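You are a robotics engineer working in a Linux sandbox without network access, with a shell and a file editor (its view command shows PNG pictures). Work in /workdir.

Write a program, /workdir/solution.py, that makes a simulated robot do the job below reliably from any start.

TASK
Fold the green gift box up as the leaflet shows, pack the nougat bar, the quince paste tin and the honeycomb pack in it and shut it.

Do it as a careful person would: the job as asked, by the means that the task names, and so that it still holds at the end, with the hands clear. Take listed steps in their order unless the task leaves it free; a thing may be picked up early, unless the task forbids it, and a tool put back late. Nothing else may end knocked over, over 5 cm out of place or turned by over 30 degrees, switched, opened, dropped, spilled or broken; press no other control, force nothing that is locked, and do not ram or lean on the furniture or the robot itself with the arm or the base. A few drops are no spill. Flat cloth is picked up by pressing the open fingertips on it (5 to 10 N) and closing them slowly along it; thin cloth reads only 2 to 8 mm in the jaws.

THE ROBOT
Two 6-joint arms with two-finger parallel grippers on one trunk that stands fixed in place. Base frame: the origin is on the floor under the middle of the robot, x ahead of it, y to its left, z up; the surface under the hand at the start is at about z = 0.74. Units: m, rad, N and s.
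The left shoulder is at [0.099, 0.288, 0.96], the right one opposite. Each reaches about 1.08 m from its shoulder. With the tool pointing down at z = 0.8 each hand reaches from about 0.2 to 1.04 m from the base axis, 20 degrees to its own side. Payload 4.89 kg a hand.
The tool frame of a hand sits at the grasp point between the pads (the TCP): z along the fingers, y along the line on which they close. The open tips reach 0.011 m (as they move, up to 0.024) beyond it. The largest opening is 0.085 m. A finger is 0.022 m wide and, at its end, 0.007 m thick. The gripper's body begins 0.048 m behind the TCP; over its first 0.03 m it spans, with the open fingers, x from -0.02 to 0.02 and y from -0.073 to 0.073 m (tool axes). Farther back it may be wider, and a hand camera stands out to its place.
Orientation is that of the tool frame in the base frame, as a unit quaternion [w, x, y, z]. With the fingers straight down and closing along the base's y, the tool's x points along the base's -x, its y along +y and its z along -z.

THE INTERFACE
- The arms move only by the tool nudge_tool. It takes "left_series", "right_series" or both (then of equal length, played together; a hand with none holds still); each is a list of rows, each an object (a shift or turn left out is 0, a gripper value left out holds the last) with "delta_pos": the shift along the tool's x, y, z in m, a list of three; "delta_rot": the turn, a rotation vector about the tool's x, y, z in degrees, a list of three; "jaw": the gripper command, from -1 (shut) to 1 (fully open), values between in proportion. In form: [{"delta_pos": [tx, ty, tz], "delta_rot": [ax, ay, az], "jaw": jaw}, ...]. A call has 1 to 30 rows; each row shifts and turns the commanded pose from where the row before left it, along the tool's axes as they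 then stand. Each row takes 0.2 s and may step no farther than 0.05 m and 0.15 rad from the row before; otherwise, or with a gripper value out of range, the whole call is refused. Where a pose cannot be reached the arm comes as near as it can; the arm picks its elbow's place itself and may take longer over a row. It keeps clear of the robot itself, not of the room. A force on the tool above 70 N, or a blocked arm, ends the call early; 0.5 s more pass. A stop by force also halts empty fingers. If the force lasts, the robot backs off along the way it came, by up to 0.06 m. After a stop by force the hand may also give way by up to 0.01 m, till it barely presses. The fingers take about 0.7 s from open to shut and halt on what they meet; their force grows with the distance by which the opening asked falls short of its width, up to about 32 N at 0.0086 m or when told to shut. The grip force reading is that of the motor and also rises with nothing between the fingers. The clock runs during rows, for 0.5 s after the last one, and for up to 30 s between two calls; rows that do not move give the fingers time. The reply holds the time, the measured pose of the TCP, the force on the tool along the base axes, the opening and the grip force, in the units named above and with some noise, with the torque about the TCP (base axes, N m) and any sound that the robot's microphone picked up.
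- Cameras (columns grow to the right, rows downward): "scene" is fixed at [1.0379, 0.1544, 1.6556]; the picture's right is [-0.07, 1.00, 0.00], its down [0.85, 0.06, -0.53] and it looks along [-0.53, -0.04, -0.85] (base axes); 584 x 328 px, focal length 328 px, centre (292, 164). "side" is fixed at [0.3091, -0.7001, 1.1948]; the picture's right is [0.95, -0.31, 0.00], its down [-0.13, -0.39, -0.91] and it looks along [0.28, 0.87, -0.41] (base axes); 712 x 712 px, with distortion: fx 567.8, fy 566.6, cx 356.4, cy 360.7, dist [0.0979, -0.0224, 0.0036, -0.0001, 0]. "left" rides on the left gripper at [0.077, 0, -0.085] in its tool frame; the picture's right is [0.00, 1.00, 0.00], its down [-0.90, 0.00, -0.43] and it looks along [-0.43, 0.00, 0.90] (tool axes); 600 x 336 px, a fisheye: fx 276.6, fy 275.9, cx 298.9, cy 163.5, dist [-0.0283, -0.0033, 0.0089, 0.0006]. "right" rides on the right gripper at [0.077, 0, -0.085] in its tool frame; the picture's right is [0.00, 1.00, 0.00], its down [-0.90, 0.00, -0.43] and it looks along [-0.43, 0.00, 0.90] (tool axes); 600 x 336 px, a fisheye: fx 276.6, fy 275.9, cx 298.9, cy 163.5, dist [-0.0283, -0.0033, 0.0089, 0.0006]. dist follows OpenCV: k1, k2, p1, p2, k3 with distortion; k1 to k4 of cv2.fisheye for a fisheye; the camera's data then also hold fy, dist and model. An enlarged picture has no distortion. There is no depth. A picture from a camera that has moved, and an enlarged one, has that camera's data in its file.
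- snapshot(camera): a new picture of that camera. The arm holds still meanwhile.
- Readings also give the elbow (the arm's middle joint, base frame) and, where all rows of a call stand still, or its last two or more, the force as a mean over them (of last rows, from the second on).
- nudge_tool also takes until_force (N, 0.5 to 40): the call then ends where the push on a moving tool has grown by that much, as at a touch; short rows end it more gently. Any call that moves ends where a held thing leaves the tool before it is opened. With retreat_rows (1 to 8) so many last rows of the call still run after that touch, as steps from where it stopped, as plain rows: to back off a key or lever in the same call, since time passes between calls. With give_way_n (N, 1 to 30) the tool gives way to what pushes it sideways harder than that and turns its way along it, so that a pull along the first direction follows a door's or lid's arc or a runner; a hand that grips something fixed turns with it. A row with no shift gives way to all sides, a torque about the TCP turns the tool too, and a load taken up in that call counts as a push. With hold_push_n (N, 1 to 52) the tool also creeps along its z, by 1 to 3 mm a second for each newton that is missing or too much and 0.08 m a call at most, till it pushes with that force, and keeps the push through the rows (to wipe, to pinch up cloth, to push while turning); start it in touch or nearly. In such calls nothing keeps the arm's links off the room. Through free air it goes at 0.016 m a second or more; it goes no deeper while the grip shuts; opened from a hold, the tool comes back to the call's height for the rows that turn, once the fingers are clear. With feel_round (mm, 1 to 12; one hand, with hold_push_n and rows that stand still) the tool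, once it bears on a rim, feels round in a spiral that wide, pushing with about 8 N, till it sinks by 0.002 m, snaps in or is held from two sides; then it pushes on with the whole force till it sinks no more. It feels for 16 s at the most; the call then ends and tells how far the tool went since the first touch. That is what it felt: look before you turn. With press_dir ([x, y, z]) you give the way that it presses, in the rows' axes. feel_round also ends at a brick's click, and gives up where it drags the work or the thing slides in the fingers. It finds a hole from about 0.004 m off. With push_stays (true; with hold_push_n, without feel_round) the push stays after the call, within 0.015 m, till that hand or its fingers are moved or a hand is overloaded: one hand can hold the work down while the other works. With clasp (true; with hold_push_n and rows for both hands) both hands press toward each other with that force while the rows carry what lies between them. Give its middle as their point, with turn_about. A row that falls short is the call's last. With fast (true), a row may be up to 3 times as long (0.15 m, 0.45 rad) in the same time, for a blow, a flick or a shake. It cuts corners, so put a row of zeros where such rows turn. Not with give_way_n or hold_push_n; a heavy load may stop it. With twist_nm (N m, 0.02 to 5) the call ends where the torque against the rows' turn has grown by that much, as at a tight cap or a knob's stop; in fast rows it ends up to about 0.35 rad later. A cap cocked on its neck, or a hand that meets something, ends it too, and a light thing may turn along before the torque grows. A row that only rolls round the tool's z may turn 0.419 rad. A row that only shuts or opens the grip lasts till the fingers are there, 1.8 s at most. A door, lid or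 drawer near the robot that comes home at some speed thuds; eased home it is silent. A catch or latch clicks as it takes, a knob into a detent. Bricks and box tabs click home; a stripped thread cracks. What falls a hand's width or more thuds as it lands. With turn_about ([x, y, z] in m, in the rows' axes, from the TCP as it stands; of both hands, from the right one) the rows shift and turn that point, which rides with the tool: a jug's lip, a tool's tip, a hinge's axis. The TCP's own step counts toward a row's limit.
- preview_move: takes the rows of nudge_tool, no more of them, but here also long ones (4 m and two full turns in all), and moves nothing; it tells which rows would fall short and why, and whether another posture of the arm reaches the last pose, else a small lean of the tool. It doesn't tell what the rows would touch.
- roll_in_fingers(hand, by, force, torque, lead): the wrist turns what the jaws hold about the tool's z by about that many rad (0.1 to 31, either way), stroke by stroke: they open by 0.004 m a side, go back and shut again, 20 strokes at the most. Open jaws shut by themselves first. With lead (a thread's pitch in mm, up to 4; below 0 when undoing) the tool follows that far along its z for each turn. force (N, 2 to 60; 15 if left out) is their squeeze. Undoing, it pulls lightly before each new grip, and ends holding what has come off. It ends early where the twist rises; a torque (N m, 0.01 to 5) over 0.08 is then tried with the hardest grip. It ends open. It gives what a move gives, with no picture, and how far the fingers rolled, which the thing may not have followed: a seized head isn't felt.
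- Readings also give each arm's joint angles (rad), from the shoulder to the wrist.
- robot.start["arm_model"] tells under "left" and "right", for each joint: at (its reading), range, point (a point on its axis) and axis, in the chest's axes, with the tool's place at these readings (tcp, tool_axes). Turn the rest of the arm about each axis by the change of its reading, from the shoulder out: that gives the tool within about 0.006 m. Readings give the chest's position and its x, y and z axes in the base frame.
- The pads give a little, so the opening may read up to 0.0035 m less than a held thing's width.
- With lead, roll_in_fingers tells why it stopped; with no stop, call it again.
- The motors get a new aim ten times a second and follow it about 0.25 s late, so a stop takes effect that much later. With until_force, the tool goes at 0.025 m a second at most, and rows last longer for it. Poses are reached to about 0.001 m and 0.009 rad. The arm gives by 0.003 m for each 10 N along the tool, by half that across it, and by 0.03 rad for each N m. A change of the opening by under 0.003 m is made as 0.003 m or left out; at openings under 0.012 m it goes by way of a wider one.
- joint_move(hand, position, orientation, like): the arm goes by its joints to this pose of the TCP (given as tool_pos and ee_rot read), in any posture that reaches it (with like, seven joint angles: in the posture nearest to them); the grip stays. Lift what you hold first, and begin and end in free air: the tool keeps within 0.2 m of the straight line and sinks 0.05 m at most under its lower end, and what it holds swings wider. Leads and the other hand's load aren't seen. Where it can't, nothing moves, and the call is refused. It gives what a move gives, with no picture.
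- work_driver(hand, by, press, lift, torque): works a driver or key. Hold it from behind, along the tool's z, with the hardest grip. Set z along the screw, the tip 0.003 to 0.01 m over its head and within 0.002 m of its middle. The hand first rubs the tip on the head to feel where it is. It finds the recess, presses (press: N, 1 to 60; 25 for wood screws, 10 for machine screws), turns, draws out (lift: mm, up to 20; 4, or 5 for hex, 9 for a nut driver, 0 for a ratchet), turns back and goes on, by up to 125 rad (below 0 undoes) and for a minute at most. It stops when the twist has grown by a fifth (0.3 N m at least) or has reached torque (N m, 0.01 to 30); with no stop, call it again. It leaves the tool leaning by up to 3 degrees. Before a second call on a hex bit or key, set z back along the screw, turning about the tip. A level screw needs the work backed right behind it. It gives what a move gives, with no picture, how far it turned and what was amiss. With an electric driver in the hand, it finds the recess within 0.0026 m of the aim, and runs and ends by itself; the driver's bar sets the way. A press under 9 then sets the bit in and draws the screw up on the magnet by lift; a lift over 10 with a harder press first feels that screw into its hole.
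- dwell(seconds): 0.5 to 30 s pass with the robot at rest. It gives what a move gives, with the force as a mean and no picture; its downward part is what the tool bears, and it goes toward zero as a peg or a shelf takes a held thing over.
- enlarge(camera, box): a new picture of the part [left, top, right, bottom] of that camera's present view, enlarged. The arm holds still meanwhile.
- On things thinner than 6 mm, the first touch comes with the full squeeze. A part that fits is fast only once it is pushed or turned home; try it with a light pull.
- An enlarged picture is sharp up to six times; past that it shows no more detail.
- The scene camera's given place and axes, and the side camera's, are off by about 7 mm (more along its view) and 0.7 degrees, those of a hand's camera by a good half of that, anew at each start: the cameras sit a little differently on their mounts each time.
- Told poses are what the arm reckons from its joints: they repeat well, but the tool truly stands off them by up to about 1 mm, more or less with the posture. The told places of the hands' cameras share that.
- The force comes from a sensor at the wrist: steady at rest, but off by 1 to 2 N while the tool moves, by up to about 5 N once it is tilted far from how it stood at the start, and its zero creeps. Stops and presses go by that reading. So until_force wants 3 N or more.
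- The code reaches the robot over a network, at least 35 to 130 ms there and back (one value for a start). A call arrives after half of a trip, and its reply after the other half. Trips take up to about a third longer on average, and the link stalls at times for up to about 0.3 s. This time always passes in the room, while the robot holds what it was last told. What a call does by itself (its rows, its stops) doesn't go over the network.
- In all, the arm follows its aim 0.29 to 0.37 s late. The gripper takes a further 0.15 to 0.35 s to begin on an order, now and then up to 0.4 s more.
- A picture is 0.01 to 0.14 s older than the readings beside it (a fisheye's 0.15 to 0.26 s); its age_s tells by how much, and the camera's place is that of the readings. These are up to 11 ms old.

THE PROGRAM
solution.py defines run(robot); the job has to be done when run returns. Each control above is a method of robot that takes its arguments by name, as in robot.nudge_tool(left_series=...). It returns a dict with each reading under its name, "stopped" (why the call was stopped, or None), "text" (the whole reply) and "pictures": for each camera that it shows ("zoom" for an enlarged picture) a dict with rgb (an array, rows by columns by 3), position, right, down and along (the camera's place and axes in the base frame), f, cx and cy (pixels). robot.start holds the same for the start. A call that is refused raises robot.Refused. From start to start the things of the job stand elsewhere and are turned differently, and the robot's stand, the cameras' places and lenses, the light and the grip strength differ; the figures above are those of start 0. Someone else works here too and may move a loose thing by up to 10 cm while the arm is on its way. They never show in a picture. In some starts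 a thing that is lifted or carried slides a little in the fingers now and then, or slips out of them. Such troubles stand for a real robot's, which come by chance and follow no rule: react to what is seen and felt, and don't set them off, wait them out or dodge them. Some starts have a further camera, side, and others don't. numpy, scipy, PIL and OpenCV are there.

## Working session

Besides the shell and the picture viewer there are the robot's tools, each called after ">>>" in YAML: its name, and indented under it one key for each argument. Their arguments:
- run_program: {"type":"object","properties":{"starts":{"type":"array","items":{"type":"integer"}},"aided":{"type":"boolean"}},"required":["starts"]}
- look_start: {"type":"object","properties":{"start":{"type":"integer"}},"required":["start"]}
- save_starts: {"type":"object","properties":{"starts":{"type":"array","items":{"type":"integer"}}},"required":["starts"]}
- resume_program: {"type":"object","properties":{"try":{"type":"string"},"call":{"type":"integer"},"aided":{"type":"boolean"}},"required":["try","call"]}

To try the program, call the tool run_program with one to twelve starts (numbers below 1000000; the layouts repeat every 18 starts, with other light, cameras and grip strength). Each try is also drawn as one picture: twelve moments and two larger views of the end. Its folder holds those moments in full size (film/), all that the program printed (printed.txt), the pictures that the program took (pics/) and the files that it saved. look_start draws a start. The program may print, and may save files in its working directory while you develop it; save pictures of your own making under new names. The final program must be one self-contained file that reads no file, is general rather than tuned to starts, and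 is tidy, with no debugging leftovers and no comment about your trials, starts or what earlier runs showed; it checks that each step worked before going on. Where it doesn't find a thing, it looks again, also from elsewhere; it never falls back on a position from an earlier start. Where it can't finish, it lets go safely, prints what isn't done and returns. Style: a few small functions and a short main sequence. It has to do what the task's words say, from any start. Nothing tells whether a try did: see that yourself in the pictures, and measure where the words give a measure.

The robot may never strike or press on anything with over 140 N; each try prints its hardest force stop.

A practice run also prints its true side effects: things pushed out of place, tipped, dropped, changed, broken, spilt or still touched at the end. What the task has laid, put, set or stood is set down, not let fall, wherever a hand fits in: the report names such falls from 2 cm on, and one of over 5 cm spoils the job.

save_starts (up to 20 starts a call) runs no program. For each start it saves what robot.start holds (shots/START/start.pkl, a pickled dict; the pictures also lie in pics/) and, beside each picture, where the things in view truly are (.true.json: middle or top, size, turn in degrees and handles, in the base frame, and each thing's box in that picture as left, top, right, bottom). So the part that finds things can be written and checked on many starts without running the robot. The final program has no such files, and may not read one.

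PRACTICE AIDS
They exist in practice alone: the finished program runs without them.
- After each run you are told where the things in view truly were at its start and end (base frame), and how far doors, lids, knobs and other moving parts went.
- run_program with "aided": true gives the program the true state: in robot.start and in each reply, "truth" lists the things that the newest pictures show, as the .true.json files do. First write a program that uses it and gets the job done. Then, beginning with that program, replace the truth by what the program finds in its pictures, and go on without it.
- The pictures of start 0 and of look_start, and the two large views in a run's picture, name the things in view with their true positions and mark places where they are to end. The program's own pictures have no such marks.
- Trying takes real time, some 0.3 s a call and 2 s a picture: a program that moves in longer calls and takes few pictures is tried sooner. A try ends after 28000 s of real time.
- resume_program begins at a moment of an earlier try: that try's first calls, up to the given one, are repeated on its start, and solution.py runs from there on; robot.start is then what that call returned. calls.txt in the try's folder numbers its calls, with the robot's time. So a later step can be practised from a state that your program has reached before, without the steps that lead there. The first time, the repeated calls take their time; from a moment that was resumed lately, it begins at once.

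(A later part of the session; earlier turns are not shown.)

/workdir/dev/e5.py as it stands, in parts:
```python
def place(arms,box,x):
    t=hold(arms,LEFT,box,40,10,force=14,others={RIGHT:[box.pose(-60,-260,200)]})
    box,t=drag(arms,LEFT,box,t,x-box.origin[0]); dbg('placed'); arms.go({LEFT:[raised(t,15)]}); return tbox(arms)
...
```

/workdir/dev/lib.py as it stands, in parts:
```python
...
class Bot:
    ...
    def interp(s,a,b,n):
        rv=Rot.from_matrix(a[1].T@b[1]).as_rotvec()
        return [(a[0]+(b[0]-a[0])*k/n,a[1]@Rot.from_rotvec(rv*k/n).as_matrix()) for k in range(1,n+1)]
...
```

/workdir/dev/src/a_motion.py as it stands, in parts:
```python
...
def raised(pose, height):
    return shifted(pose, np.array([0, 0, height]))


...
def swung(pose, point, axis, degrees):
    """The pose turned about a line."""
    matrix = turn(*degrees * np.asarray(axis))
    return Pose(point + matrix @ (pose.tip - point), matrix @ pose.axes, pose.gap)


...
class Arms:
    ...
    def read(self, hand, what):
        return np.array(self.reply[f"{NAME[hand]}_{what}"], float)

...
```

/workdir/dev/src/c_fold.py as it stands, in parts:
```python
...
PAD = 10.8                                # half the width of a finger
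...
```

```bash
cd /workdir; cat dev/src/b_sight.py
```

```text
TABLE = 740.0
ROOM = Frame(0, 0, TABLE)
SCENE = 0                                 # the fixed camera; a hand's camera goes by its hand
MOUNT_ERROR = np.array([4, 4, 4, 0.4, 0.4, 0.4])   # what a hand camera's place and axes may be off by

# The left half of the flat blank's outline, from the front wall round to the tuck flap.
OUTLINE = np.array([(-130.7, 0), (-130.7, 100), (-129, 109), (-126, 141), (-113, 166.5), (-66, 166.5), (-63.6, 180),
                    (-60.6, 242.5), (60.6, 242.5), (63.6, 180), (66, 166.5), (113, 166.5), (126, 141), (131, 103),
                    (143, 120), (160, 137), (200, 152.5), (235, 152.5), (256, 92), (297.5, 92), (313, 85.5),
                    (319.5, 70), (319.5, 0)])

Shape = namedtuple("Shape", "outline yaws edges")
Good = namedtuple("Good", "name colour length width")
GOODS = (Good("nougat bar", "red", 150, 52), Good("quince paste tin", "yellow", 95, 55),
         Good("honeycomb pack", "white", 85, 55))


class View:
    """A picture with the place and lens of its camera; its colours are taken relative to the table's wood."""

    def __init__(self, picture, mount):
        self.lens, self.mount = picture, mount
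        rgb = np.asarray(picture["rgb"], np.float32) + 4
        red, green, blue = np.moveaxis(rgb, -1, 0)
        brown = (1.15 * green < red) & (red < 1.6 * green) & (1.12 * blue < green) & (green < 1.7 * blue) & (red > 40)
        self.tones = np.float32(rgb / (np.median(rgb[brown], axis=0) if brown.sum() > 3000 else [125, 95, 71]))

    def camera(self):
        """The camera's place and axes, put right by the three shifts and three turns that its mount is off by."""
        axes = np.column_stack([self.lens[key] for key in ("right", "down", "along")])
        return 1000 * np.array(self.lens["position"]) + axes @ self.mount[:3], axes @ turn(*self.mount[3:])

    def sample(self, points):
        """The tones seen at a 2-d array of points; black outside the picture."""
        origin, axes = self.camera()
        x, y, z = np.moveaxis((points - origin) @ axes, -1, 0)
        radius = np.hypot(x, y) + 1e-9
        angle, dist = np.arctan2(radius, z), self.lens.get("dist")
        if self.lens.get("model") == "fisheye":
            bent = angle * np.polyval([*dist[::-1], 1], angle ** 2)
        else:
            flat = np.tan(np.minimum(angle, 1.05))
            bent = flat if dist is None else flat * np.polyval([dist[1], dist[0], 1], flat ** 2)
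        scale = np.where(angle < 1.05, bent / radius, 1e3)
        columns = self.lens["cx"] + self.lens["f"] * x * scale
        rows = self.lens["cy"] + self.lens.get("fy", self.lens["f"]) * y * scale
        return cv2.remap(self.tones, np.float32(columns), np.float32(rows), cv2.INTER_LINEAR)

    def shows(self, points):
        """For each colour, at which of the points it is seen."""
        red, green, blue = np.moveaxis(np.log(self.sample(points) + 0.01), -1, 0)
        warm, deep, lit = red - green, green - blue, green > -1.2
        return {"green": lit & (warm < -0.45) & (deep > -0.25),
                "wood": lit & (abs(warm) < 0.13) & (abs(deep) < 0.14) & (green < 0.38),
                "red": lit & (warm > 0.17) & (deep < 0.05),
                "yellow": lit & (warm > -0.3) & (deep + green / 2 > 0.34) & (deep > 0.05),
                "white": (green > 0.4) & (warm > -0.42) & (deep < -0.12),
                "floor": (green > -0.5) & (-0.42 < warm) & (warm < -0.13) & (deep < -0.08)}


def look(arms, *cameras):
    """New views; the hands rest first, since a picture is older than the readings beside it."""
    arms.wait()
    names = [NAME.get(camera, "scene") for camera in cameras]
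    return [View(arms.robot.snapshot(camera=name)["pictures"][name], arms.mounts[camera])
            for camera, name in zip(cameras, names)]


def grid(xs, ys, z):
    """Points of a level plane; rows run along x."""
    return np.stack(np.meshgrid(xs, ys, [TABLE + z], indexing="ij"), axis=-1)[:, :, 0].astype(float)


def search_box(views, shape):
    """The box's rough place: where its outline best covers green and is ringed by wood."""
    step, half = 4, 95
    xs, ys = np.arange(-100, 1400, step), np.arange(-900, 900, step)
    shown = [view.shows(grid(xs, ys, 3)) for view in views]
    green, wood = (sum(np.float32(each[colour]) for each in shown) for colour in ("green", "wood"))
    evidence = (green - wood) / np.maximum(green + wood, 1)
    best = (0, None)
    for yaw in shape.yaws:
        corners = np.int32(np.round(shape.outline @ turn(z=yaw)[:2, :2].T / step) + half)
        area = cv2.fillPoly(np.zeros((2 * half + 1, 2 * half + 1), np.float32), [corners[:, ::-1]], 1)
        template = 2 * area - cv2.dilate(area, np.ones((15, 15)))
        _, score, _, (column, row) = cv2.minMaxLoc(cv2.matchTemplate(evidence, template, cv2.TM_CCORR))
        if score / abs(template).sum() > max(best[0], 0.45):
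            best = (score / abs(template).sum(), Frame(xs[row + half], ys[column + half], TABLE, yaw))
    return best[1]


def edges(*lines, z=3.0):
    """Points along lines that have the card on their right, with the outward normals; both halves of the box."""
    found = []
    for line in lines:
        for start, end in zip(np.array(line[:-1], float), np.array(line[1:], float)):
            length = np.linalg.norm(end - start)
            along = (end - start) / length
            found += [[*(start + d * along), z, -along[1], along[0], 0] for d in np.arange(4, length - 3, 3)]
    return np.vstack([found, np.array(found) * [1, -1, 1, 1, -1, 1]]).reshape(-1, 2, 3)


FLAP_EDGES = edges(OUTLINE[6:8], [(-18, 242.5), (18, 242.5)], OUTLINE[8:10])
FLAT = Shape(np.vstack([OUTLINE, OUTLINE[::-1] * [1, -1]]), range(-180, 180, 3),
             np.vstack([FLAP_EDGES, edges([(-130.7, 20), OUTLINE[1]], [*OUTLINE[3:5], (-72, 166.5)],
                                          [(72, 166.5), *OUTLINE[11:13]], OUTLINE[15:18], OUTLINE[21:])]))
BUILT = Shape(np.array([(-68, -110), (-68, 110), (68, 110), (68, -110)]), range(-45, 46, 3),
              edges([(-68, 10), (-68, 100)], [(-60, 110), (60, 110)], z=1.0))


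def match_edges(view, box, model, reach):
    """The model's points at which the view shows green ending against wood, and the rays to those ends."""
    step, side = 0.5, 7
    offsets = np.arange(-reach - side * step, reach + side * step, step)
    points, normals = box.world(model[:, 0]), model[:, 1] @ box.axes.T
    tones = view.sample(points[:, None] + offsets[:, None] * normals[:, None])
    strips = np.lib.stride_tricks.sliding_window_view(tones, 2 * side + 1, axis=1)
    red, green = strips[:, :, 0], strips[:, :, 1]
    hue = (green - red) / (green + red + 0.1)
    fall = hue[..., :side].mean(axis=-1) - hue[..., -side:].mean(axis=-1)
    index = np.arange(len(model)), fall.argmax(axis=1)
    signal, hue = (green - red)[index], hue[index]
    inside, outside = signal[:, :2].mean(axis=1), signal[:, -2:].mean(axis=1)
    good = (hue[:, :2].min(axis=1) > 0.22) & (hue[:, -2:].max(axis=1) < 0.07) & (green[index].min(axis=1) > 0.3)
    share = np.clip((signal - outside[:, None]) / np.maximum(inside - outside, 0.01)[:, None], 0, 1)
    ends = points + (offsets[index[1]] + step * (share.sum(axis=1) - 0.5))[:, None] * normals
    origin, axes = view.camera()
    return model[good], (ends[good] - origin) @ axes


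def edge_misses(view, box, model, rays):
    """How far outside the model's edges the rays meet their level."""
    origin, axes = view.camera()
    rays = rays @ axes.T
    hits = origin + rays * ((TABLE + model[:, 0, 2] - origin[2]) / rays[:, 2])[:, None]
    return np.sum((box.local(hits) - model[:, 0]) * model[:, 1], axis=1)


def fit_box(views, box, model, mounts=()):
    """Moves the box, and any cameras' mounts that are given, till the edges agree; None where they don't."""
    def misses(values):
        for mount, error in zip(mounts, values[3:].reshape(-1, 6)):
            mount[:] = error
        found = [edge_misses(view, box.moved(*values[:3]), *match) for view, match in zip(views, matches)]
        return np.concatenate([*found, *(mount / MOUNT_ERROR for mount in mounts), values[:3] / 100])

    for reach, loss in ((16, "soft_l1"), (8, "soft_l1"), (4, "cauchy"), (3, "cauchy")):
        matches = [match_edges(view, box, model, reach) for view in views]
        values = least_squares(misses, np.concatenate([np.zeros(3), *mounts]), loss=loss).x
        close = abs(misses(values)) < 1.2
        box = box.moved(*values[:3])
    normals = np.vstack([points[:, 1] for points, _ in matches])
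    support = np.sum(normals[close[:len(normals)]] ** 2, axis=0)[:2]
    note(f'fit {close[:len(normals)].sum()}/{len(normals)} {support}')
    return box if support.min() >= 6 else None


def good_in(view, good, edge, near, level):
    """A good lying on that level: a patch of its colour, shape and size amid the table or the box."""
    step = 1.5
    low, high = ((250, -800), (1100, 800)) if near is None else (near.origin[:2] - 220, near.origin[:2] + 220)
    xs, ys = np.arange(max(low[0], edge + 3), high[0], step), np.arange(low[1], high[1], step)
    shown = view.shows(grid(xs, ys, level + 14))
    amid = shown["wood"] | shown["green"] | (level > 0)
    mask = cv2.morphologyEx(np.uint8(shown[good.colour]), cv2.MORPH_CLOSE, np.ones((3, 3), np.uint8))
    for contour in cv2.findContours(mask, cv2.RETR_EXTERNAL, cv2.CHAIN_APPROX_NONE)[0]:
        (column, row), sides, angle = cv2.minAreaRect(contour)
        length, width = step * max(sides), step * min(sides)
        if not (-8 < length - good.length < 24 and -7 < width - good.width < 22):
            continue
        patch = cv2.drawContours(np.zeros_like(mask), [contour], 0, 1, -1)
        ring = cv2.dilate(patch, np.ones((17, 17), np.uint8)) > cv2.dilate(patch, np.ones((7, 7), np.uint8))
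        if cv2.contourArea(contour) > 0.78 * sides[0] * sides[1] and amid[ring].mean() > 0.6:
            bias = near.yaw if near else 0
            yaw = bias + wrap(90 * (sides[0] > sides[1]) - angle - bias, 180)
            return Frame(xs[0] + step * row, ys[0] + step * column, TABLE + level, yaw)
    return None


def find_good(views, good, edge, near=None, level=0.0):
    """The good's place in the first of the views that shows it."""
    return next(filter(None, (good_in(view, good, edge, near, level) for view in views)), None)


def find_table_edge(views):
    """The x at which the floor gives way to the table's wood, as seen from over the table."""
    xs, found = np.arange(230, 720), []
    for view in views:
        x, y, _ = view.camera()[0]
        shown = view.shows(grid(xs, y + np.arange(-250, 250, 5), 0))
        for floor, wood in zip(shown["floor"].T, shown["wood"].T):
            rise = np.convolve(wood * 1.0 - floor, np.repeat([1, -1], 25), "same")
            if rise.max() > 40 and xs[rise.argmax()] < x + 10:
                found.append(xs[rise.argmax()])
    return float(np.median(found)) if len(found) >= 20 else None


def is_bare(views, points):
    """Whether bare table or floor is seen at these points."""
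    shown = [view.shows(np.array([points], float)) for view in views]
    return any((each["wood"] | each["floor"]).mean() > 0.7 for each in shown)


def search(arms, finder, what, views=()):
    """What the finder makes of the views at hand, or else of new ones from one place after another."""
    found = views and finder(views)
    for x, y in ((440, 230), (600, 420), (680, 200), (480, 480), (720, 480)):
        if not found:
            arms.go({hand: [above(arms, hand, 280), ROOM.pose(x, hand * y, 280)] for hand in NAME})
            found = finder(look(arms, LEFT, RIGHT, SCENE))
    if not found:
        raise Trouble(f"{what} was not found")
    return found


def above(arms, hand, height):
    """The hand's pose, raised to that height over the table unless it is there already."""
    return raised(arms.aim[hand], max(0, TABLE + height - arms.aim[hand].tip[2]))


def locate(arms, box, shape, lookout, hands=(LEFT, RIGHT)):
    """The box's place as the hands see it from their lookouts; it is sought afresh if it has been moved."""
    for _ in range(3):
        arms.go({hand: [above(arms, hand, 100), lookout(box, hand)] for hand in hands})
        found = fit_box(look(arms, *hands), box, shape.edges)
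        if found:
            return checked(found, 'locate')
        box = search(arms, partial(search_box, shape=shape), "the box")
    raise Trouble("the edges of the box could not be made out")


def survey(arms):
    """Finds the table's edge and the flat blank, and on the blank's edges how the hands' cameras are mounted."""
    views = [View(arms.robot.start["pictures"][NAME[hand]], arms.mounts[hand]) for hand in NAME]
    arms.go({hand: [ROOM.pose(440, hand * 230, 280)] for hand in NAME})
    views += look(arms, LEFT, RIGHT)
    overview = views + look(arms, SCENE)
    for _ in range(3):
        box = search(arms, partial(search_box, shape=FLAT), "the box", overview)
        note(f'coarse {box.origin} {box.yaw}')
        for height, spin in ((200, -90), (120, 50)):
            middle = Frame(*box.world([40, 0, 0]))
            arms.go({hand: [middle.pose(0, hand * 170, height, spin=hand * spin)] for hand in NAME})
            views += look(arms, LEFT, RIGHT)
        box = fit_box(views, box, FLAT.edges, [arms.mounts[hand] for hand in NAME])
        note(f'mounts {arms.mounts[1]} {arms.mounts[-1]}')
        if box:
            arms.edge = search(arms, find_table_edge, "the table's edge", views)
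            return checked(box, 'survey'), views[::-1] + overview[-1:]
        views, overview = [], []
    raise Trouble("the edges of the flat box could not be made out")
```

```bash
cd /workdir; cat dev/src/c_fold.py
```

```text
CARD, WALL = 3.0, 65.0
HALF_X, HALF_Y = 66.5, 108.3              # from the middle of the base to its creases
ROLL_Y, FLAP_Y = 175.0, 243.0             # the side flap's top fold and its edge, lying flat
DOUBLE_Y = 104.9                          # the middle of a finished side wall
PAD = 10.8                                # half the width of a finger


def hold(arms, hand, box, x, y, lean=(0, 0), spin=0, via=(), force=22, others=None):
    """Pins the card to the table with one hand."""
    touch = box.pose(x, y, CARD + 6 * sin(np.hypot(*lean)), lean, spin)
    arms.go({hand: [*via, raised(touch, 10)], **(others or {})})
    arms.go({hand: [touch, pressing(touch, force)]}, step=10)


def over_flap(box, side):
    return box.pose(-5, side * 215, 120)


def inspect(arms, box, side):
    """The free hand looks at its side of the pinned box; gives the box's place and the view."""
    if np.linalg.norm(arms.aim[side].tip - over_flap(box, side).tip) > 10:
        arms.go({side: [above(arms, side, 100), over_flap(box, side)]})
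    views = look(arms, side)
    return checked(fit_box(views, box, FLAP_EDGES) or box, 'inspect'), views


def swing(hinge, angle, radius, behind, sense):
    """Distance and height of a point `behind` a flap that points along `sense` when flat."""
    return (hinge + sense * (radius * cos(angle) + behind * sin(angle)),
            CARD / 2 + radius * sin(angle) - behind * cos(angle))


def behind_flap(box, hinge, length, angle, lean, y, out=0.0):
    """The right hand's fingers, leaning toward the robot, behind the edge of a flap that points that way."""
    edge = np.array(swing(hinge, angle, length + out, CARD / 2, -1))
    slope = max(angle, 90 - lean)
    x, z = edge - 14 * np.array([-cos(slope), sin(slope)]) - np.interp(angle, [40, 70], [10, 7]) * np.array([cos(lean), sin(lean)])
    return box.pose(x, y, z, (-lean, 0), 90)


def start_back_crease(arms, box):
    """With the back wall pinned, lifts all that lies before it by the overhanging front edge."""
    def pusher(angle, out=0):
        return behind_flap(box, HALF_X, 2 * HALF_X + WALL, angle, 34, -55, out)

    hold(arms, LEFT, box, 92, 30, (12, 15), via=[box.pose(92, 30, 110, (12, 15))],
         others={RIGHT: [raised(pusher(0, 18), 110), pusher(-2, 18)]})
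    arms.go({RIGHT: [pusher(-2), pusher(0), pusher(4)] + [pusher(a) for a in (12, 23, 34, 45, 56, 68)]}, step=25)
    dbg('lifted')
    arms.go({RIGHT: [pusher(a) for a in (56, 44, 32, 22)]})
    touch = box.pose(28, 50, CARD + 2, (10, 18))
    arms.go({LEFT: [raised(arms.aim[LEFT], 20), raised(touch, 35)]})
    arms.go({LEFT: [raised(touch, 18), raised(touch, 5)], RIGHT: [pusher(6, 2), pusher(-2, 6)]}, step=25)
    arms.go({LEFT: [touch, pressing(touch, 30)], RIGHT: [pusher(-2, 12), pusher(-2, 18)]}, step=10)
    dbg('held')


def raise_front_wall(arms, box):
    def pusher(angle, out=0):
        return behind_flap(box, -HALF_X, WALL, angle, np.interp(angle, [80, 170], [34, 12]), -45, out)

    arms.go({RIGHT: [pusher(-5, 18), pusher(-5)]}, step=30)
    arms.go({RIGHT: [pusher(a) for a in np.linspace(0, 164, 14)]}, step=16)
    arms.wait(4)
    dbg('over')
    arms.go({RIGHT: [pusher(a) for a in np.linspace(150, 75, 5)] + [pusher(65, 35)]}, step=25)
    dbg('released')


def lever(box, angle, y=-73):
    """The right hand's fingers behind the far end of the lid, which stands at that angle with the back wall."""
    x, z = swing(HALF_X, angle, 212, np.interp(angle, [0, 90, 130], [36, 16, 12]), 1)
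    return box.pose(x, y, max(z, 12), (0, -np.interp(angle, [30, 90, 130], [52, 42, 25])))


def raise_back_wall(arms, box):
    def on_wall(angle, radius, behind=9):
        x, z = swing(HALF_X, angle, radius, behind, 1)
        return box.pose(x, -45, z, (15, -12))

    hold(arms, LEFT, box, -15, 160, (0, 42), force=26,
         via=[raised(arms.aim[LEFT], 25), box.pose(15, 110, 35, (8, 30)), box.pose(0, 160, 30, (5, 38))],
         others={RIGHT: [box.pose(100, -235, 115, (0, -22)), box.pose(200, -240, 100, (0, -45))]})
    arms.go({RIGHT: [lever(box, 12, -150), lever(box, 12)]})
    dbg('under')
    arms.go({RIGHT: [lever(box, a) for a in range(20, 131, 10)] + [on_wall(132, 130), on_wall(132, 54)]}, step=40)
    dbg('on wall')
    arms.go({RIGHT: [on_wall(a, 54, 6) for a in (140, 148, 156, 162)]}, step=8)
    arms.wait(4)
    dbg('over')
    arms.go({RIGHT: [on_wall(a, r) for a, r in ((150, 54), (135, 60), (130, 120))] + [lever(box, a) for a in range(120, 69, -10)] + [lever(box, 65, -150), box.pose(130, -230, 150, (0, -35))]}, step=35)
    dbg('released')


def fold_ear(arms, box, side, end):
    """The hand of that side sweeps the ear at that end round till it nearly lies against its wall."""
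    def at(x, y, lean_x=-12, lean_y=30, z=12):
        return box.pose(end * x, side * y, z, (end * lean_x, side * lean_y))

    def behind(angle, radius):
        away = 14
        return at(HALF_X - radius * sin(angle) + away * cos(angle), 105 + radius * cos(angle) + away * sin(angle),
                  np.interp(angle, [0, 60, 150], [2, -6, -10]), np.interp(angle, [0, 90], [40, 47 if end > 0 else 35]))

    arms.go({side: [at(80, 240, 0, 35, 90), at(118, 200, 0, 38, 14), at(115, 150, 2, 40)]})
    arms.go({side: [behind(a, 45) for a in range(0, 151, 15)] + [behind(156, 45)]}, step=14)
    arms.wait(3)
    dbg('ear')
    arms.go({side: [behind(a, 45) for a in (135, 110, 85)] + [at(20, 150, -5, 40, 14), at(20, 200, 0, 35, 70)]}, step=25)
    dbg('released')


def take_over(arms, hand, box):
    """This hand pins the base while the other one leaves it."""
    lean = (-8, hand * 8)
    arms.go({hand: [above(arms, hand, 110), box.pose(-15, hand * 190, 120, lean)], -hand: [above(arms, -hand, 110)]})
    hold(arms, hand, box, -5, hand * 25, lean, via=[box.pose(-15, hand * 25, 110, lean)],
         others={-hand: [box.pose(-15, -hand * 210, 120, (-8, -hand * 15)), over_flap(box, -hand)]})


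def right_back_wall(arms, box):
    """Folding the ears makes the back wall lean out; a push on the lid stands it up again."""
    arms.go({RIGHT: [box.pose(110, -235, 150, (0, -38)), lever(box, 64, -170), lever(box, 64)]})
    arms.go({RIGHT: [lever(box, a) for a in (76, 88, 100, 100, 88, 76)]}, step=25)
    arms.go({RIGHT: [lever(box, 72, -170), box.pose(60, -250, 150, (0, -30))]})
    dbg('righted')


def lift_side_flap(arms, box, side):
    """Bites on the edge of the flat side flap and bends its end up; gives the box's place as it was felt."""
    def lifter(angle, bite):
        y, z = swing(ROLL_Y, angle, FLAP_Y - ROLL_Y - bite, CARD / 2, 1)
        return box.pose(-5, side * (y + PAD), max(z, 0.7), spin=-90 * side)

    arms.go({side: [raised(lifter(0, -12), 70), raised(lifter(0, -12), 12), raised(lifter(0, -10), 3), lifter(0, -8)]})
    free = arms.force(side)
    for bite in np.arange(0, 15, 2.0):
        arms.go({side: [lifter(0, bite)]}, step=5)
        push = side * (arms.force(side) - free) @ box.axes[:, 1]
        if push > 4.5:
            break
    else:
        raise Trouble(f"the edge of the {NAME[side]} flap was not felt")
    dbg(f'bite {bite} {push:.1f}')
    box = box.moved(y=box.local(arms.pose(side).tip)[1] - side * (FLAP_Y + PAD))
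    arms.go({side: [lifter(a, 4.5) for a in (0, 0, 3, 8, 15, 25, 35, 45, 56, 68)] + [lifter(64, -25)]}, step=12)
    dbg('lifted')
    return box.moved(y=-side)


def at_side(box, side, y, z, lean=0, gap=0, x=-33, back=19):
    """A hand over that side wall, leaning outward and toward the robot; y and z are those of its inner fingertip."""
    axes = box.axes @ turn(-side * lean) @ turn(y=-back) @ DOWN
    return fingertip_at(box.world([x, side * y, z]), axes, gap, -side if gap else 0)


def roll_side_wall(arms, box, side):
    """Stands the outer wall up and rolls the inner wall down over the ears; ends pinching the three."""
    def at(*place, **options):
        return at_side(box, side, *place, **options)

    ramp = ((275, 45, 50), (264, 9, 50), (240, 9, 50), (226, 29, 50), (208, 52, 47), (185, 75, 45), (150, 95, 45),
            (110, 104, 42), (75, 102, 35), (62, 90, 25), (59, 77, 20))
    arms.go({side: [at(*place, x=-5, back=0) for place in ramp]}, step=20)
    dbg('pass 1')
    arms.go({side: [at(66, 96, 28), at(120, 112, 40), at(175, 105, 46), at(222, 82, 46), at(212, 74, 46, 62)]}, step=30)
    arms.go({side: [at(*place, 62) for place in ((180, 81, 46), (155, 94, 45), (130, 102, 43), (102, 105, 41), (72, 103, 40))]}, step=14)
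    dbg('upright')
    pinch = at(DOUBLE_Y, 36)
    arms.go({side: [at(61, 92, 31, 58), at(57, 77, 20, 54), at(65, 55, 8, 43.5), at(80, 40, 0, 28), opened(pinch, 20), opened(pinch, 13)]}, step=4.5)
    arms.go({side: [pinch] * 4})
    dbg(f'pinched {arms.pose(side).gap:.1f}')


def lock_side_wall(arms, box, side):
    """The other hand keeps the inner wall's foot in place while this one presses its tabs home from above."""
    def foot(y, z):
        return box.pose(-1, side * y, z, (-1, -side * 43))

    loose, top = opened(at_side(box, side, DOUBLE_Y, 36), 19), at_side(box, side, 103.5, 74)
    arms.go({-side: [raised(arms.aim[-side], 20), foot(40, 18), foot(85, 10.5)]})
    arms.go({-side: [foot(96.5, 10), foot(96.5, 7.1), pressing(foot(96.5, 7.1), 22)]}, step=5)
    dbg('foot')
    arms.go({side: [loose, raised(loose, 48), raised(top, 12)]})
    arms.heard = ""
    for force in (38, 52):
        arms.go({side: [top, pressing(top, force), pressing(top, force)]}, step=4)
        dbg(f'top {force} z {arms.pose(side).tip[2]-740:.1f}')
        if "click" in arms.heard:
            break
    arms.go({side: [raised(top, 16), at_side(box, side, 160, 130, 15)], -side: [foot(92, 14), foot(40, 60)]}, step=30)
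    dbg('off')
```

```bash
cd /workdir; cat dev/src/d_place.py dev/src/e_lid.py dev/src/z_main.py
```

```text
THICK = 18.0                              # of each of the goods
SQUEEZE = 3.0                             # how much narrower than a good the jaws are told to close
NOTCH = np.array([79.8, 174.0])           # where shut fingertips fit between a side flap and an ear


def over(spot, height, gap):
    """The hand astride the short side of a good that lies at that spot."""
    return spot.pose(0, 0, height, gap=gap)


def holds(arms, hand, good):
    return 1.2 < arms.pose(hand).gap - (good.width - SQUEEZE) < 7


def sight(arms, good, spot):
    """Brings the nearer hand over the good, following it if it has been moved; gives the hand and the good's place."""
    for _ in range(5):
        hand, level = LEFT if spot.origin[1] > 0 else RIGHT, spot.origin[2] - TABLE
        arms.go({hand: [above(arms, hand, 100), over(spot, 100, good.width + 20), over(spot, 65, good.width + 20)]})
        seen = find_good(look(arms, hand), good, arms.edge, spot, level)
        if seen and seen.distance(spot) < 25:
            return hand, seen_good(seen, good)
        if not seen:
            arms.go({hand: [over(spot, 220, good.width + 20)]})
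            seen = search(arms, partial(find_good, good=good, edge=arms.edge), f"the {good.name}", look(arms, hand))
        spot = seen
    raise Trouble(f"the {good.name} could not be made out")


def grip(arms, hand, good, spot):
    """Comes down on the sighted good and grips it; tells whether it is held."""
    gap = good.width + (8 if spot.origin[2] > TABLE else 20)
    arms.go({hand: [over(spot, 40, gap), over(spot, 23, gap)]})
    if arms.move({hand: [over(spot, 3, gap)]}, until_force=5):
        return False
    arms.go({hand: [over(spot, 3, good.width - SQUEEZE)] * 2})
    dbg(f'taken {arms.pose(hand).gap:.1f} {arms.read(hand, "gripper_force"):.1f}')
    if holds(arms, hand, good):
        return True
    let_go(arms, hand, gap)
    return False


def carry(arms, hand, good, way, place=None):
    """Takes the held good along (spot, height) pairs and sets it down at the place; tells whether it stayed held."""
    gap = good.width - SQUEEZE
    held = not arms.move({hand: [over(*point, gap) for point in way]}, step=35) and holds(arms, hand, good)
    dbg(f'carried {arms.pose(hand).gap:.1f} {held}')
    if held and place:
        arms.go({hand: [over(place, 16, gap)]}, step=25)
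        arms.move({hand: [over(place, 2, gap)]}, until_force=4)
        dbg('set down')
    if place or not held:
        let_go(arms, hand, good.width + 7)
        arms.go({hand: [above(arms, hand, 100)]}, step=30)
    return held


def under(arms, hand):
    """The spot on the table below the hand."""
    tip, axes, _ = arms.aim[hand]
    return Frame(*tip[:2], TABLE, np.degrees(np.arctan2(-axes[1, 0], -axes[0, 0])))


def clear_table(arms, box, goal, views):
    """Lays aside the goods that are in the way of the blank or of the folding hands; gives the places of all."""
    def in_the_way(spot):
        corners = spot.world([(x * good.length / 2, y * good.width / 2, 0) for x in (-1, 0, 1) for y in (-1, 1)])
        depths = [cv2.pointPolygonTest(np.float32(FLAT.outline), place.local(corner)[:2], True)
                  for place in route for corner in corners]
        return abs(corners[:, 1]).min() < 400 or max(depths) > -25

    def is_free(spot):
        points = spot.world([[(x, y, 0) for x in range(-90, 91, 15) for y in (-45, 0, 45)]])
        on_table = np.any([shown["wood"] | shown[good.colour] for shown in (view.shows(points) for view in views)], axis=0)
        return (all(spot.distance(spots[other]) > 130 for other in GOODS if other != good)
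                and on_table.mean() > 0.95 and not in_the_way(spot))

    spots = {good: search(arms, partial(find_good, good=good, edge=arms.edge), f"the {good.name}", views) for good in GOODS}
    note('goods ' + ' '.join(f'{s.origin[:2]} {s.yaw:.0f}' for s in spots.values()))
    route = shift_route(box, goal)
    for good in sorted(GOODS, key=lambda each: -abs(spots[each].origin[1])):
        doubtful = in_the_way(spots[good])
        for _ in range(5 * doubtful):
            hand, spot = sight(arms, good, spots[good])
            spots[good] = spot
            if not in_the_way(spot):
                break
            slots = [Frame(x, hand * y, TABLE) for x in np.arange(goal.origin[0], 870, 30) for y in range(440, 600, 35)]
            slot = next(filter(is_free, sorted(slots, key=spot.distance)), None)
            if not slot:
                raise Trouble(f"there is no room to lay the {good.name} aside")
            if grip(arms, hand, good, spot) and carry(arms, hand, good, [(spot, 28), (slot, 28)], slot):
                spots[good] = slot
                break
            spots[good] = under(arms, hand)
    return spots


def shift_route(box, goal):
    return [Frame(*point, box.yaw) for point in np.linspace(box.origin, goal.origin, 2 + int(box.distance(goal) / 30))]


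def next_slide(box, goal, edge):
    """The left hand's notch that lets the blank be turned farthest toward the goal, and the blank's places on the way."""
    def overhang(notch, yaw):
        return edge + abs(notch[0] * cos(yaw) - notch[1] * sin(yaw))

    options = []
    for notch in NOTCH * [(-1, 1), (1, 1), (1, -1), (-1, -1)]:
        bearing = wrap(box.yaw + np.degrees(np.arctan2(notch[1], notch[0])))
        if 20 <= bearing <= 160:
            options.append((notch, np.clip(wrap(goal.yaw - box.yaw), max(20 - bearing, -90), min(160 - bearing, 90))))
    notch, turning = max(options, key=lambda option: (box.origin[0] > overhang(option[0], box.yaw) + 8, abs(option[1])))
    # The fingertips stay over the table, or they would catch on its edge.
    turns = [Frame(max(goal.origin[0], overhang(notch, yaw) + 15), 0, TABLE, yaw)
             for yaw in box.yaw + np.linspace(0, turning, 2 + int(abs(turning) / 7))]
    return notch, shift_route(box, turns[0]) + turns[1:]


def place_blank(arms, box, goal):
    """With fingertips in two opposite notches of its edge, slides the blank till it lies at the goal."""
    def in_notch(place, hand, out=10, z=110):
        return place.pose(*hand * (notch + out * np.sign(notch)), z, spin=spin)

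    for _ in range(8):
        notch, route = next_slide(box, goal, arms.edge)
        spin = -180 * round((box.yaw + route[-1].yaw) / 360)
        box = locate(arms, box, FLAT, in_notch)
        if box.distance(goal) < 6 and abs(wrap(box.yaw - goal.yaw)) < 2:
            return box
        if box.distance(route[0]) < 15 and abs(wrap(box.yaw - route[0].yaw)) < 5:
            arms.go({hand: [in_notch(box, hand, z=12)] for hand in NAME})
            arms.go({hand: [in_notch(box, hand, z=0.5), in_notch(box, hand, 0, 0.5)] for hand in NAME}, step=7)
            dbg('caged')
            if not arms.move({hand: [in_notch(place, hand, 0, 0.5) for place in route[1:]] for hand in NAME}):
                box = route[-1]
                dbg('slid')
                arms.go({hand: [in_notch(box, hand, 4, 1), in_notch(box, hand, 8, 25)] for hand in NAME})
    raise Trouble("the flat box could not be slid to the table's edge")


def beside(box, hand):
    return box.pose(-50, hand * 205, 125)


def move_box(arms, box, goal):
    """The left hand takes the open box by its wall and slides it to where the hands have room to shut it."""
    def astride_wall(place, z, gap):
        return opened(place.pose(-12, DOUBLE_Y, z, (-12, 0)), gap)

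    for _ in range(3):
        box = locate(arms, box, BUILT, beside)
        if box.distance(goal) < 20 and abs(box.yaw - goal.yaw) < 4:
            return box
        arms.go({LEFT: [astride_wall(box, 95, 36), astride_wall(box, 48, 36)] + [astride_wall(box, 48, 7)] * 3,
                 RIGHT: [box.pose(-50, -300, 140)]})
        dbg(f'wall pinched {arms.pose(LEFT).gap:.1f}')
        arms.go({LEFT: [astride_wall(goal, 48, 7)]}, step=25)
        let_go(arms, LEFT, 30)
        box = goal
    raise Trouble("the box could not be slid into place")


def pack(arms, box, good, spot, layer):
    """Lays the good across the middle of the box, on those that are in it; gives the box's place."""
    level = CARD + layer * THICK
    for _ in range(5):
        hand, spot = sight(arms, good, spot)
        way = [(spot, 28), (box.moved(-45, hand * 300, -hand * 60), 28)] if spot.origin[2] == TABLE else [(spot, 95 - level)]
        if grip(arms, hand, good, spot) and carry(arms, hand, good, way):
            box = locate(arms, box, BUILT, beside, [-hand])
            place = Frame(*box.world([-3, 0, level]), box.yaw - hand * 90)
            if spot.origin[2] == TABLE:
                way = [(box.moved(-45, hand * 225, -hand * 90), 92), (box.moved(-25, hand * 60, -hand * 90), 92)]
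            carry(arms, hand, good, [*way, (place, 88 - level)], place)
        spot = under(arms, hand)
        if abs(box.local(spot.origin)[1]) < 200:
            arms.go({hand: [shifted(above(arms, hand, 115), box.axes @ [-35, hand * 50, 0]), beside(box, hand)]})
            packed = find_good(look(arms, hand, -hand), good, arms.edge, box.moved(yaw=-hand * 90), level)
            note(f'packed {packed and (box.local(packed.origin), packed.yaw)}')
            if packed and np.all(abs(box.local(packed.origin)[:2]) < 18) and abs(wrap(packed.yaw - box.yaw, 180)) > 78:
                return box
            spot = packed or spot
    raise Trouble(f"the {good.name} could not be laid in the box")
LID_HINGE = np.array([68.5, 0.0, 66.5])   # the crease between back wall and lid
LID, WING_Y = 129.8, 97.4                 # the lid's length, and where its wings join it
WINGS_IN = 38                             # the lid's angle at which its wings are well inside the walls


def on_lid(box, angle, along, below=0.0, y=0.0):
    """A point of the lid, which has come down from upright by that angle."""
    return box.world(LID_HINGE + turn(y=-angle) @ [-below, y, along])


def pin_wall(arms, box, x, via=(), others=None):
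    """The left hand holds the box down by the top of its left wall."""
    touch = box.pose(x, 115, 68.5, (0, 12), -90)
    arms.go({LEFT: [*via, backed(touch, 60), raised(touch, 9)], **(others or {})})
    arms.go({LEFT: [touch, pressing(touch, 22)]}, step=8)
    dbg('pinned')


def crease_tuck(arms, box):
    """Pinches the tuck flap of the upright lid and bends it so far that it stays half folded."""
    def holding(fold):
        grip = Pose(on_lid(box, 0, LID + 26, y=-30), box.pose(0, 0, 0, spin=90).axes, 0)
        grip = swung(grip, on_lid(box, 0, LID), box.axes[:, 1], -fold)
        return swung(grip, on_lid(box, 0, 0), box.axes[:, 1], np.interp(fold, [50, 96], [2, 10]))

    pin_wall(arms, box, -15, others={RIGHT: [box.pose(-20, -190, 240, spin=45, gap=50), box.pose(50, -110, 290, spin=80, gap=70)]})
    arms.go({RIGHT: [raised(opened(holding(0), 70), 60), opened(holding(0), 70)]})
    arms.go({RIGHT: [holding(0)] * 3})
    dbg(f'tuck pinched {arms.pose(RIGHT).gap:.1f}')
    arms.go({RIGHT: [holding(fold) for fold in range(8, 97, 8)]})
    arms.wait(3)
    dbg('tuck bent')
    arms.go({RIGHT: [holding(fold) for fold in range(88, 55, -8)]})
    loose = backed(let_go(arms, RIGHT, 30), 55)
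    arms.go({RIGHT: [loose, shifted(loose, box.axes @ [0, -150, 0])], LEFT: [raised(arms.aim[LEFT], 20), box.pose(-15, 200, 170, (0, 25), -90)]})
    dbg('released')


def enter_wings(arms, box):
    """Both hands pinch a wing, fold it in and bring the lid down till the wings are between the side walls."""
    def holding(side, fold=0, angle=-2):
        grip = Pose(on_lid(box, 0, 72, y=side * (WING_Y + 33)), box.pose(0, 0, 0, (0, side * 34), -90 * side).axes, 0)
        grip = swung(grip, on_lid(box, 0, 0, y=side * WING_Y), [0, 0, side], fold)
        return swung(grip, on_lid(box, 0, 0), box.axes[:, 1], -angle)

    arms.go({side: [backed(opened(holding(side), 50), 70), opened(holding(side), 50)] for side in NAME})
    arms.go({side: [holding(side)] * 3 for side in NAME})
    dbg(f'wings pinched {arms.pose(RIGHT).gap:.1f} {arms.pose(LEFT).gap:.1f}')
    arms.go({side: [holding(side, fold) for fold in range(8, 97, 8)] for side in NAME})
    dbg('wings folded')
    arms.go({side: [holding(side, 96, angle) for angle in range(2, WINGS_IN + 1, 4)] for side in NAME})
    dbg('wings in')


def on_tuck(box, angle, fold, radius):
    """A point on the outer face of the tuck flap."""
    face = CARD / 2
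    return on_lid(box, angle, LID + radius * cos(fold) + face * sin(fold), radius * sin(fold) - face * cos(fold), -30)


def astride(box, angle, fold, radius=46, along=106):
    """The right hand with one fingertip on the lid and the other on its tuck flap."""
    rear, front = on_lid(box, angle, along, -CARD / 2, -30), on_tuck(box, angle, fold, radius)
    x, _, z = (rear - front) @ box.axes
    axes = box.pose(0, 0, 0, (-np.degrees(np.arctan2(z, x)), 0), 90).axes
    return fingertip_at((rear + front) / 2, axes, np.hypot(x, z) - 2, 0)


def shut_lid(arms, box):
    """The right hand takes the lid over from its wings, guides the tuck flap in and presses the lid home."""
    def leave(hand):
        clear = backed(let_go(arms, hand, 16), 50)
        return [clear, box.pose(-50, hand * 200, 190, (-25, hand * 15), -45 * hand)]

    def pusher(angle, above=0.0):
        return fingertip_at(on_lid(box, angle, 104, -CARD / 2 - above, -30), box.pose(0, 0, 0, spin=90).axes, 80, -1)

    start = astride(box, WINGS_IN, 50)
    arms.go({RIGHT: [*leave(RIGHT), shifted(start, box.axes @ [0, -110, 50]), raised(start, 40), raised(start, 10)]})
    arms.go({RIGHT: [start]}, step=6)
    dbg('on lid')
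    pin_wall(arms, box, 30, via=leave(LEFT))
    steps = [(WINGS_IN + fold / 5 - 10, fold) for fold in range(60, 111, 10)]
    steps += [(56, 114), (62, 114, 44, 100), (66, 113, 39, 98), (70, 111, 32, 98), (74, 108, 25, 100)]
    arms.go({RIGHT: [astride(box, *step) for step in steps]}, step=6)
    dbg('tuck in')
    arms.go({RIGHT: [pusher(75)]})
    dbg('upright')
    arms.go({RIGHT: [pusher(angle) for angle in (80, 85, 88)] + [pressing(pusher(88), 14)] * 2}, step=4)
    dbg('pressed')
    arms.go({RIGHT: [pusher(88, 10), pusher(88, 90)], LEFT: [raised(arms.aim[LEFT], 15), raised(arms.aim[LEFT], 90)]}, step=20)
    arms.wait(2)
    dbg('shut')
def fold_box(arms, box):
    start_back_crease(arms, box)
    raise_front_wall(arms, box)
    box, views = inspect(arms, box, RIGHT)
    raise_back_wall(arms, box)
    for side in (LEFT, RIGHT):
        take_over(arms, -side, box)
        box, views = inspect(arms, box, side)
        fold_ear(arms, box, side, -1)
        fold_ear(arms, box, side, 1)
        if side == LEFT:
            box, views = inspect(arms, box, side)
    right_back_wall(arms, box)
    for side in (RIGHT, LEFT):
        if side == LEFT:
            take_over(arms, RIGHT, box)
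        box, views = inspect(arms, box, side)
        felt = lift_side_flap(arms, box, side)
        checked(felt, 'felt')
        roll_side_wall(arms, felt, side)
        lock_side_wall(arms, felt, side)
        peek(arms, box)
    return box


def run(robot):
    arms = Arms(robot)
    begin(arms)
    box, views = survey(arms)
    note(f'edge {arms.edge}')
    goal = Frame(np.clip(460, arms.edge + 97, arms.edge + 106), 0, TABLE)
    spots = clear_table(arms, box, goal, views)
    box = place_blank(arms, box, goal)
    box = fold_box(arms, box)
    box = move_box(arms, box, Frame(max(goal.origin[0], 620), 0, TABLE))
    for layer, good in enumerate(GOODS):
        box = pack(arms, box, good, spots[good], layer)
    box = locate(arms, box, BUILT, beside)
    peek(arms, box)
    crease_tuck(arms, box)
    peek(arms, box)
    enter_wings(arms, box)
    peek(arms, box)
    shut_lid(arms, box)
    peek(arms, box)
    box = locate(arms, box, BUILT, beside)
```

```bash
cd /workdir; cat dev/dbg.py dev/mk.sh; cat dev/rep/t7.py dev/rep/f.sh dev/rep/many.sh
```

```text
np.set_printoptions(precision=1, suppress=True, linewidth=200)
XE=[350,490,410,430,460,390,540,410,400,400,510,510,530,550,490,450,400,390]
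ARMS=[]; HEARD=['']
def things(arms): return {t['name'].replace('green gift box ','').replace('green gift box','box'):t for t in arms.reply.get('truth',[])}
def tbox(arms):
    t=things(arms)['box']; return Frame(t['centre'][0]*1000,t['centre'][1]*1000,740,t['yaw']+90)
def angle_of(arms,n): return things(arms).get(n,{}).get('now',np.nan)
def real_dbg(tag):
    arms=ARMS[0]; T=things(arms); ab=lambda n:''.join(w[0] for w in n.split()).upper() if ' ' in n else n
    new=arms.heard[len(HEARD[0]):] if arms.heard.startswith(HEARD[0]) else arms.heard; HEARD[0]=arms.heard; snd=re.findall(r'[^.\n]*(?:click|thud|crack|sound|heard|short|left the tool)[^.\n]*',new)
    print(f"[{arms.reply['t']:.0f}s] {tag} |",' '.join(f"{ab(n)}={t['now']:.0f}" for n,t in sorted(T.items()) if 'now' in t and abs(t['now'])>0.6),'|',*([T['box']['centre'],T['box']['yaw']+90,T['box']['tilt']] if 'box' in T else []),'L',arms.force(LEFT),'R',arms.force(RIGHT),*snd)
def zoom(arms,P,half=170,cam=None):
    pics={**(arms.robot.start.get('pictures') or {}),**ZP}
    for cam in ([cam] if cam else ['side','scene']):
        pic=pics.get(cam)
        if pic is None: continue
        Q=(np.array(P)/1000-pic['position'])@np.column_stack([pic['right'],pic['down'],pic['along']])
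        u,v=pic['cx']+pic['f']*Q[0]/Q[2],pic['cy']+pic['f']*Q[1]/Q[2]; w=pic['f']*half/1000/Q[2]; H,W=pic['rgb'].shape[:2]
        arms.robot.enlarge(camera=cam,box=[int(max(0,u-w)),int(max(0,v-w)),int(min(W,u+w)),int(min(H,v+w))])
ZP={}
def resumed(robot, gaps=(0,0)):
    arms=Arms(robot); ARMS.append(arms)
    for h,g in zip((LEFT,RIGHT),gaps):
        p=arms.pose(h); F=arms.force(h); a=p.axes[:,2]
        if np.linalg.norm(F)>6: p=shifted(p,-(GIVE_ACROSS*F+(GIVE_ALONG-GIVE_ACROSS)*a*(a@F)))
        arms.aim[h]=p._replace(gap=g)
    return arms
def look_zoom(arms,P,half=150,cams=('side',)):
    for cam in cams:
        try:
            if cam not in ZP: ZP[cam]=arms.robot.snapshot(camera=cam)['pictures'][cam]
        except Exception as e: print('no',cam); continue
        zoom(arms,P,half,cam)
def begin(arms): ARMS[:]=[arms]; dbg('start')
def note(t): print('   .',t)
FALLBACK=True
def checked(box,tag):
    T=things(ARMS[0])
    if 'box' not in T: print('   . no truth',tag,box.origin[:2],round(box.yaw,1)); return box
    t=tbox(ARMS[0]); e=t.local(box.origin)[:2]; a=wrap(box.yaw-t.yaw); bad=FALLBACK and tag!='felt' and (np.abs(e).max()>4 or abs(a)>2)
    print(f'   . {tag} at',box.origin[:2],f'{box.yaw:.1f} error',e,f'{a:.1f}','FALLBACK'*int(bad)); return t if bad else box
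def seen_good(s,good):
    T=things(ARMS[0])
    if good.name not in T: return s
    t=T[good.name]; t=Frame(t['centre'][0]*1000,t['centre'][1]*1000,740,t['yaw']); print('   . good',good.name,'error',t.local(s.origin)[:2],f'{wrap(s.yaw-t.yaw,180):.1f}'); return s
def peek(arms,box):
    if hasattr(arms.robot,'sheet'): return
    for cam in ('side','scene'):
        if cam in arms.robot.start.get('pictures',{}): zoom(arms,box.world([0,0,70]),200,cam)
def note(t): print('   .',t)
dbg=real_dbg
#!/bin/bash
cd /workdir/dev; { for f in src/[a-y]_*.py; do cat $f; echo; echo; done; cat dbg.py; cat ${1:-src/z_main.py}; } > ../solution.py; python3 -m py_compile ../solution.py
from h import *
import traceback
n=int(sys.argv[1]); M=load(); d=open('/workdir/dev/dbg.py').read(); exec(d,G); exec(open('/workdir/dev/src/z_main.py').read(),G)
r=sim.Robot(sim.layout(n),seed=n); r.view=[(-.35,-.55,.55,.0,0,.02,55)]; r.see(); print('mounts',r.mount)
def dbg(tag,*a): r.status(tag); r.shot(tag)
G['dbg']=dbg
if len(sys.argv)>2: exec(sys.argv[2],G)
try: G['run'](r)
except BaseException: traceback.print_exc()
r.status('end'); r.shot('end'); r.sheet(f'/workdir/pics/rep{n}.png',cols=8); print('calls',r.calls,'pics',r.npic)
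cut -c1-400 | sed 's/LFE=.*LIW=[0-9]*//; s/RFE=.*RIW=[0-9]*//; s/quince paste tin~box [0-9.]*,*//; s/LOCKl LOCKr//' | grep -v 'touch: *$'
printf '%s\n' "$@" | OMP_NUM_THREADS=1 xargs -P2 -I{} sh -c 'python3 t7.py {} > /tmp/o{}.txt 2>&1'
for n in "$@"; do echo "== $n"; grep -B3 -A0 WARN /tmp/o$n.txt | grep -E '^\[|WARN' | sed 's/|.*//' | cut -c1-300; grep -E -A12 'Traceback' /tmp/o$n.txt | cut -c1-200; grep -E 'FALLBACK|OFF|leaflet|\] end|edge ' /tmp/o$n.txt | sh f.sh | cut -c1-200; done
```

```bash
cd /workdir; python3 - <<'E'
p='dev/src/d_place.py'; s=open(p).read()
old='''        return place.pose(*hand * (notch + out * np.sign(notch)), z, spin=spin)
'''
new='''        pose = place.pose(*hand * (notch + out * np.sign(notch)), z, spin=spin)
        pose = swung(pose, pose.tip, [0, -1, 0], np.interp(pose.tip[0], [800, 930], [0, 20]))   # to reach far
        return raised(pose, abs(pose.axes[2, :2]) @ [PAD, 6])
'''
assert old in s; open(p,'w').write(s.replace(old,new))
E
grep -n "XE\|def layout" dev/sim.py | head; cd dev/rep; sed -i 's/"\$@" | OMP_NUM_THREADS=1 xargs -P2 -I{} sh -c .python3 t7.py {} > /"$@" | OMP_NUM_THREADS=1 xargs -P2 -I{} sh -c '"'"'python3 t7.py {} "$CODE" > /' many.sh; cat many.sh; CODE="fold_box=None" sh many.sh 13 2 12 14
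```

```text
86:XE=[.35,.49,.41,.43,.46,.39,.54,.41,.40,.40,.51,.51,.53,.55,.49,.45,.40,.39]
87:def layout(s):
93:    return dict(c=c[:2],yaw=(T['green gift box']['yaw']+270)%360-180,leaf=max(XE[s]+.6,c[0]+.42),xe=XE[s],goods={n:(*T[n]['centre'][:2],T[n]['yaw']) for n in GOODS},start=s)
printf '%s\n' "$@" | OMP_NUM_THREADS=1 xargs -P2 -I{} sh -c 'python3 t7.py {} "$CODE" > /tmp/o{}.txt 2>&1'
for n in "$@"; do echo "== $n"; grep -B3 -A0 WARN /tmp/o$n.txt | grep -E '^\[|WARN' | sed 's/|.*//' | cut -c1-300; grep -E -A12 'Traceback' /tmp/o$n.txt | cut -c1-200; grep -E 'FALLBACK|OFF|leaflet|\] end|edge ' /tmp/o$n.txt | sh f.sh | cut -c1-200; done
== 13
[61s] caged 
     WARN {'arms w2-w1': np.float64(0.026), 'arms w2-w2': np.float64(-0.008), 'arms w3-w2': np.float64(-0.003), 'arms w2-w3': np.float64(-0.005), 'arms w3-w3': np.float64(-0.004)}
Traceback (most recent call last):
  File "/workdir/dev/rep/t7.py", line 8, in <module>
    try: G['run'](r)
         ~~~~~~~~^^^
  File "<string>", line 34, in run
TypeError: 'NoneType' object is not callable
mounts {'left': array([ 4.6,  0.1, -1.3,  0.1,  0.1, -0.1]), 'right': array([-0.6,  1.8,  1.8, -0.1, -0.1, -0.5]), 'scene': array([ 4.2, -0.6,  3.3,  0.1,  0.5,  0.4])}
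[0s] start |  | box [0.743, 0.037, 0.7415] -113.0 0.0
   . coarse [744.  36. 740.] -114
   . fit 1119/1181 [742.8 376.2]
   . mounts [ 4.   0.3 -1.2  0.1  0.2 -0.1] [-0.5  1.8  1.8 -0.1 -0.1 -0.5]
   . survey at [743.  37.] -113.0 error [-0.  0.] -0.0 
   . edge 551.0
   . edge 551.0
[67s] end |  | box [0.6493, -0.0001, 0.7415] -0.1 0.0
== 2
Traceback (most recent call last):
  File "/workdir/dev/rep/t7.py", line 8, in <module>
    try: G['run'](r)
         ~~~~~~~~^^^
  File "<string>", line 34, in run
TypeError: 'NoneType' object is not callable
mounts {'left': array([-0.8,  1.9,  0.7, -0.1,  0.2, -0.1]), 'right': array([-0.8, -2. ,  1.1, -0. ,  0.1, -0.2]), 'scene': array([ 0.3, -2.2,  2.1,  0. ,  0.1,  0.1])}
[0s] start |  | box [0.668, -0.049, 0.7415] -117.0 0.0
   . coarse [668. -48. 740.] -117
   . fit 1361/1465 [842. 519.]
   . mounts [-1.4  1.9  0.8 -0.2  0.3 -0.1] [-0.9 -2.1  1.1 -0.1  0.2 -0.2]
   . survey at [667.9 -49. ] -117.0 error [ 0.  -0.1] 0.0 
   . edge 411.0
   . edge 411.0
[69s] end |  | box [0.5094, -0.0, 0.7415] -0.1 0.0
== 12
Traceback (most recent call last):
  File "/workdir/dev/rep/t7.py", line 8, in <module>
    try: G['run'](r)
         ~~~~~~~~^^^
  File "<string>", line 34, in run
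TypeError: 'NoneType' object is not callable
mounts {'left': array([-1.6, -3.3, -0.3,  0.2, -0. ,  0.1]), 'right': array([-4.8,  0.4, -2.3,  0.4,  0.2,  0.2]), 'scene': array([-0.1,  1.5,  1.6, -0.1, -0.1, -0. ])}
[0s] start |  | box [0.732, -0.09, 0.7415] 77.0 0.0
   . coarse [736. -88. 740.] 78
   . fit 1139/1255 [652.6 486.4]
   . mounts [-2.  -3.2 -0.4  0.2  0.   0.2] [-4.9  0.3 -1.7  0.4  0.3  0.2]
   . survey at [731.8 -89.9] 77.0 error [0.1 0.2] -0.0 
   . edge 531.0
   . edge 531.0
[59s] end |  | box [0.6294, -0.0, 0.7415] 0.2 0.0
== 14
Traceback (most recent call last):
  File "/workdir/dev/rep/t7.py", line 8, in <module>
    try: G['run'](r)
         ~~~~~~~~^^^
  File "<string>", line 34, in run
TypeError: 'NoneType' object is not callable
mounts {'left': array([ 0.1,  1.3,  2.6, -0.2,  0.7, -0.2]), 'right': array([ 0.9,  6.8, -0.3,  0. , -0.1,  0.1]), 'scene': array([-5.3, -1.6,  4.2,  0.1, -0.1,  0.1])}
[0s] start |  | box [0.674, 0.151, 0.7415] 29.0 0.0
   . coarse [672. 144. 740.] 30
   . fit 1425/1495 [901.4 523.6]
   . mounts [ 0.   1.3  2.6 -0.2  0.7 -0.2] [ 0.6  6.4  0.2 -0.1 -0.   0.1]
   . survey at [673.9 151.2] 29.0 error [0.  0.2] -0.0 
   . edge 491.0
   . edge 491.0
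[35s] end |  | box [0.587, 0.0004, 0.7415] 0.0 0.0
```

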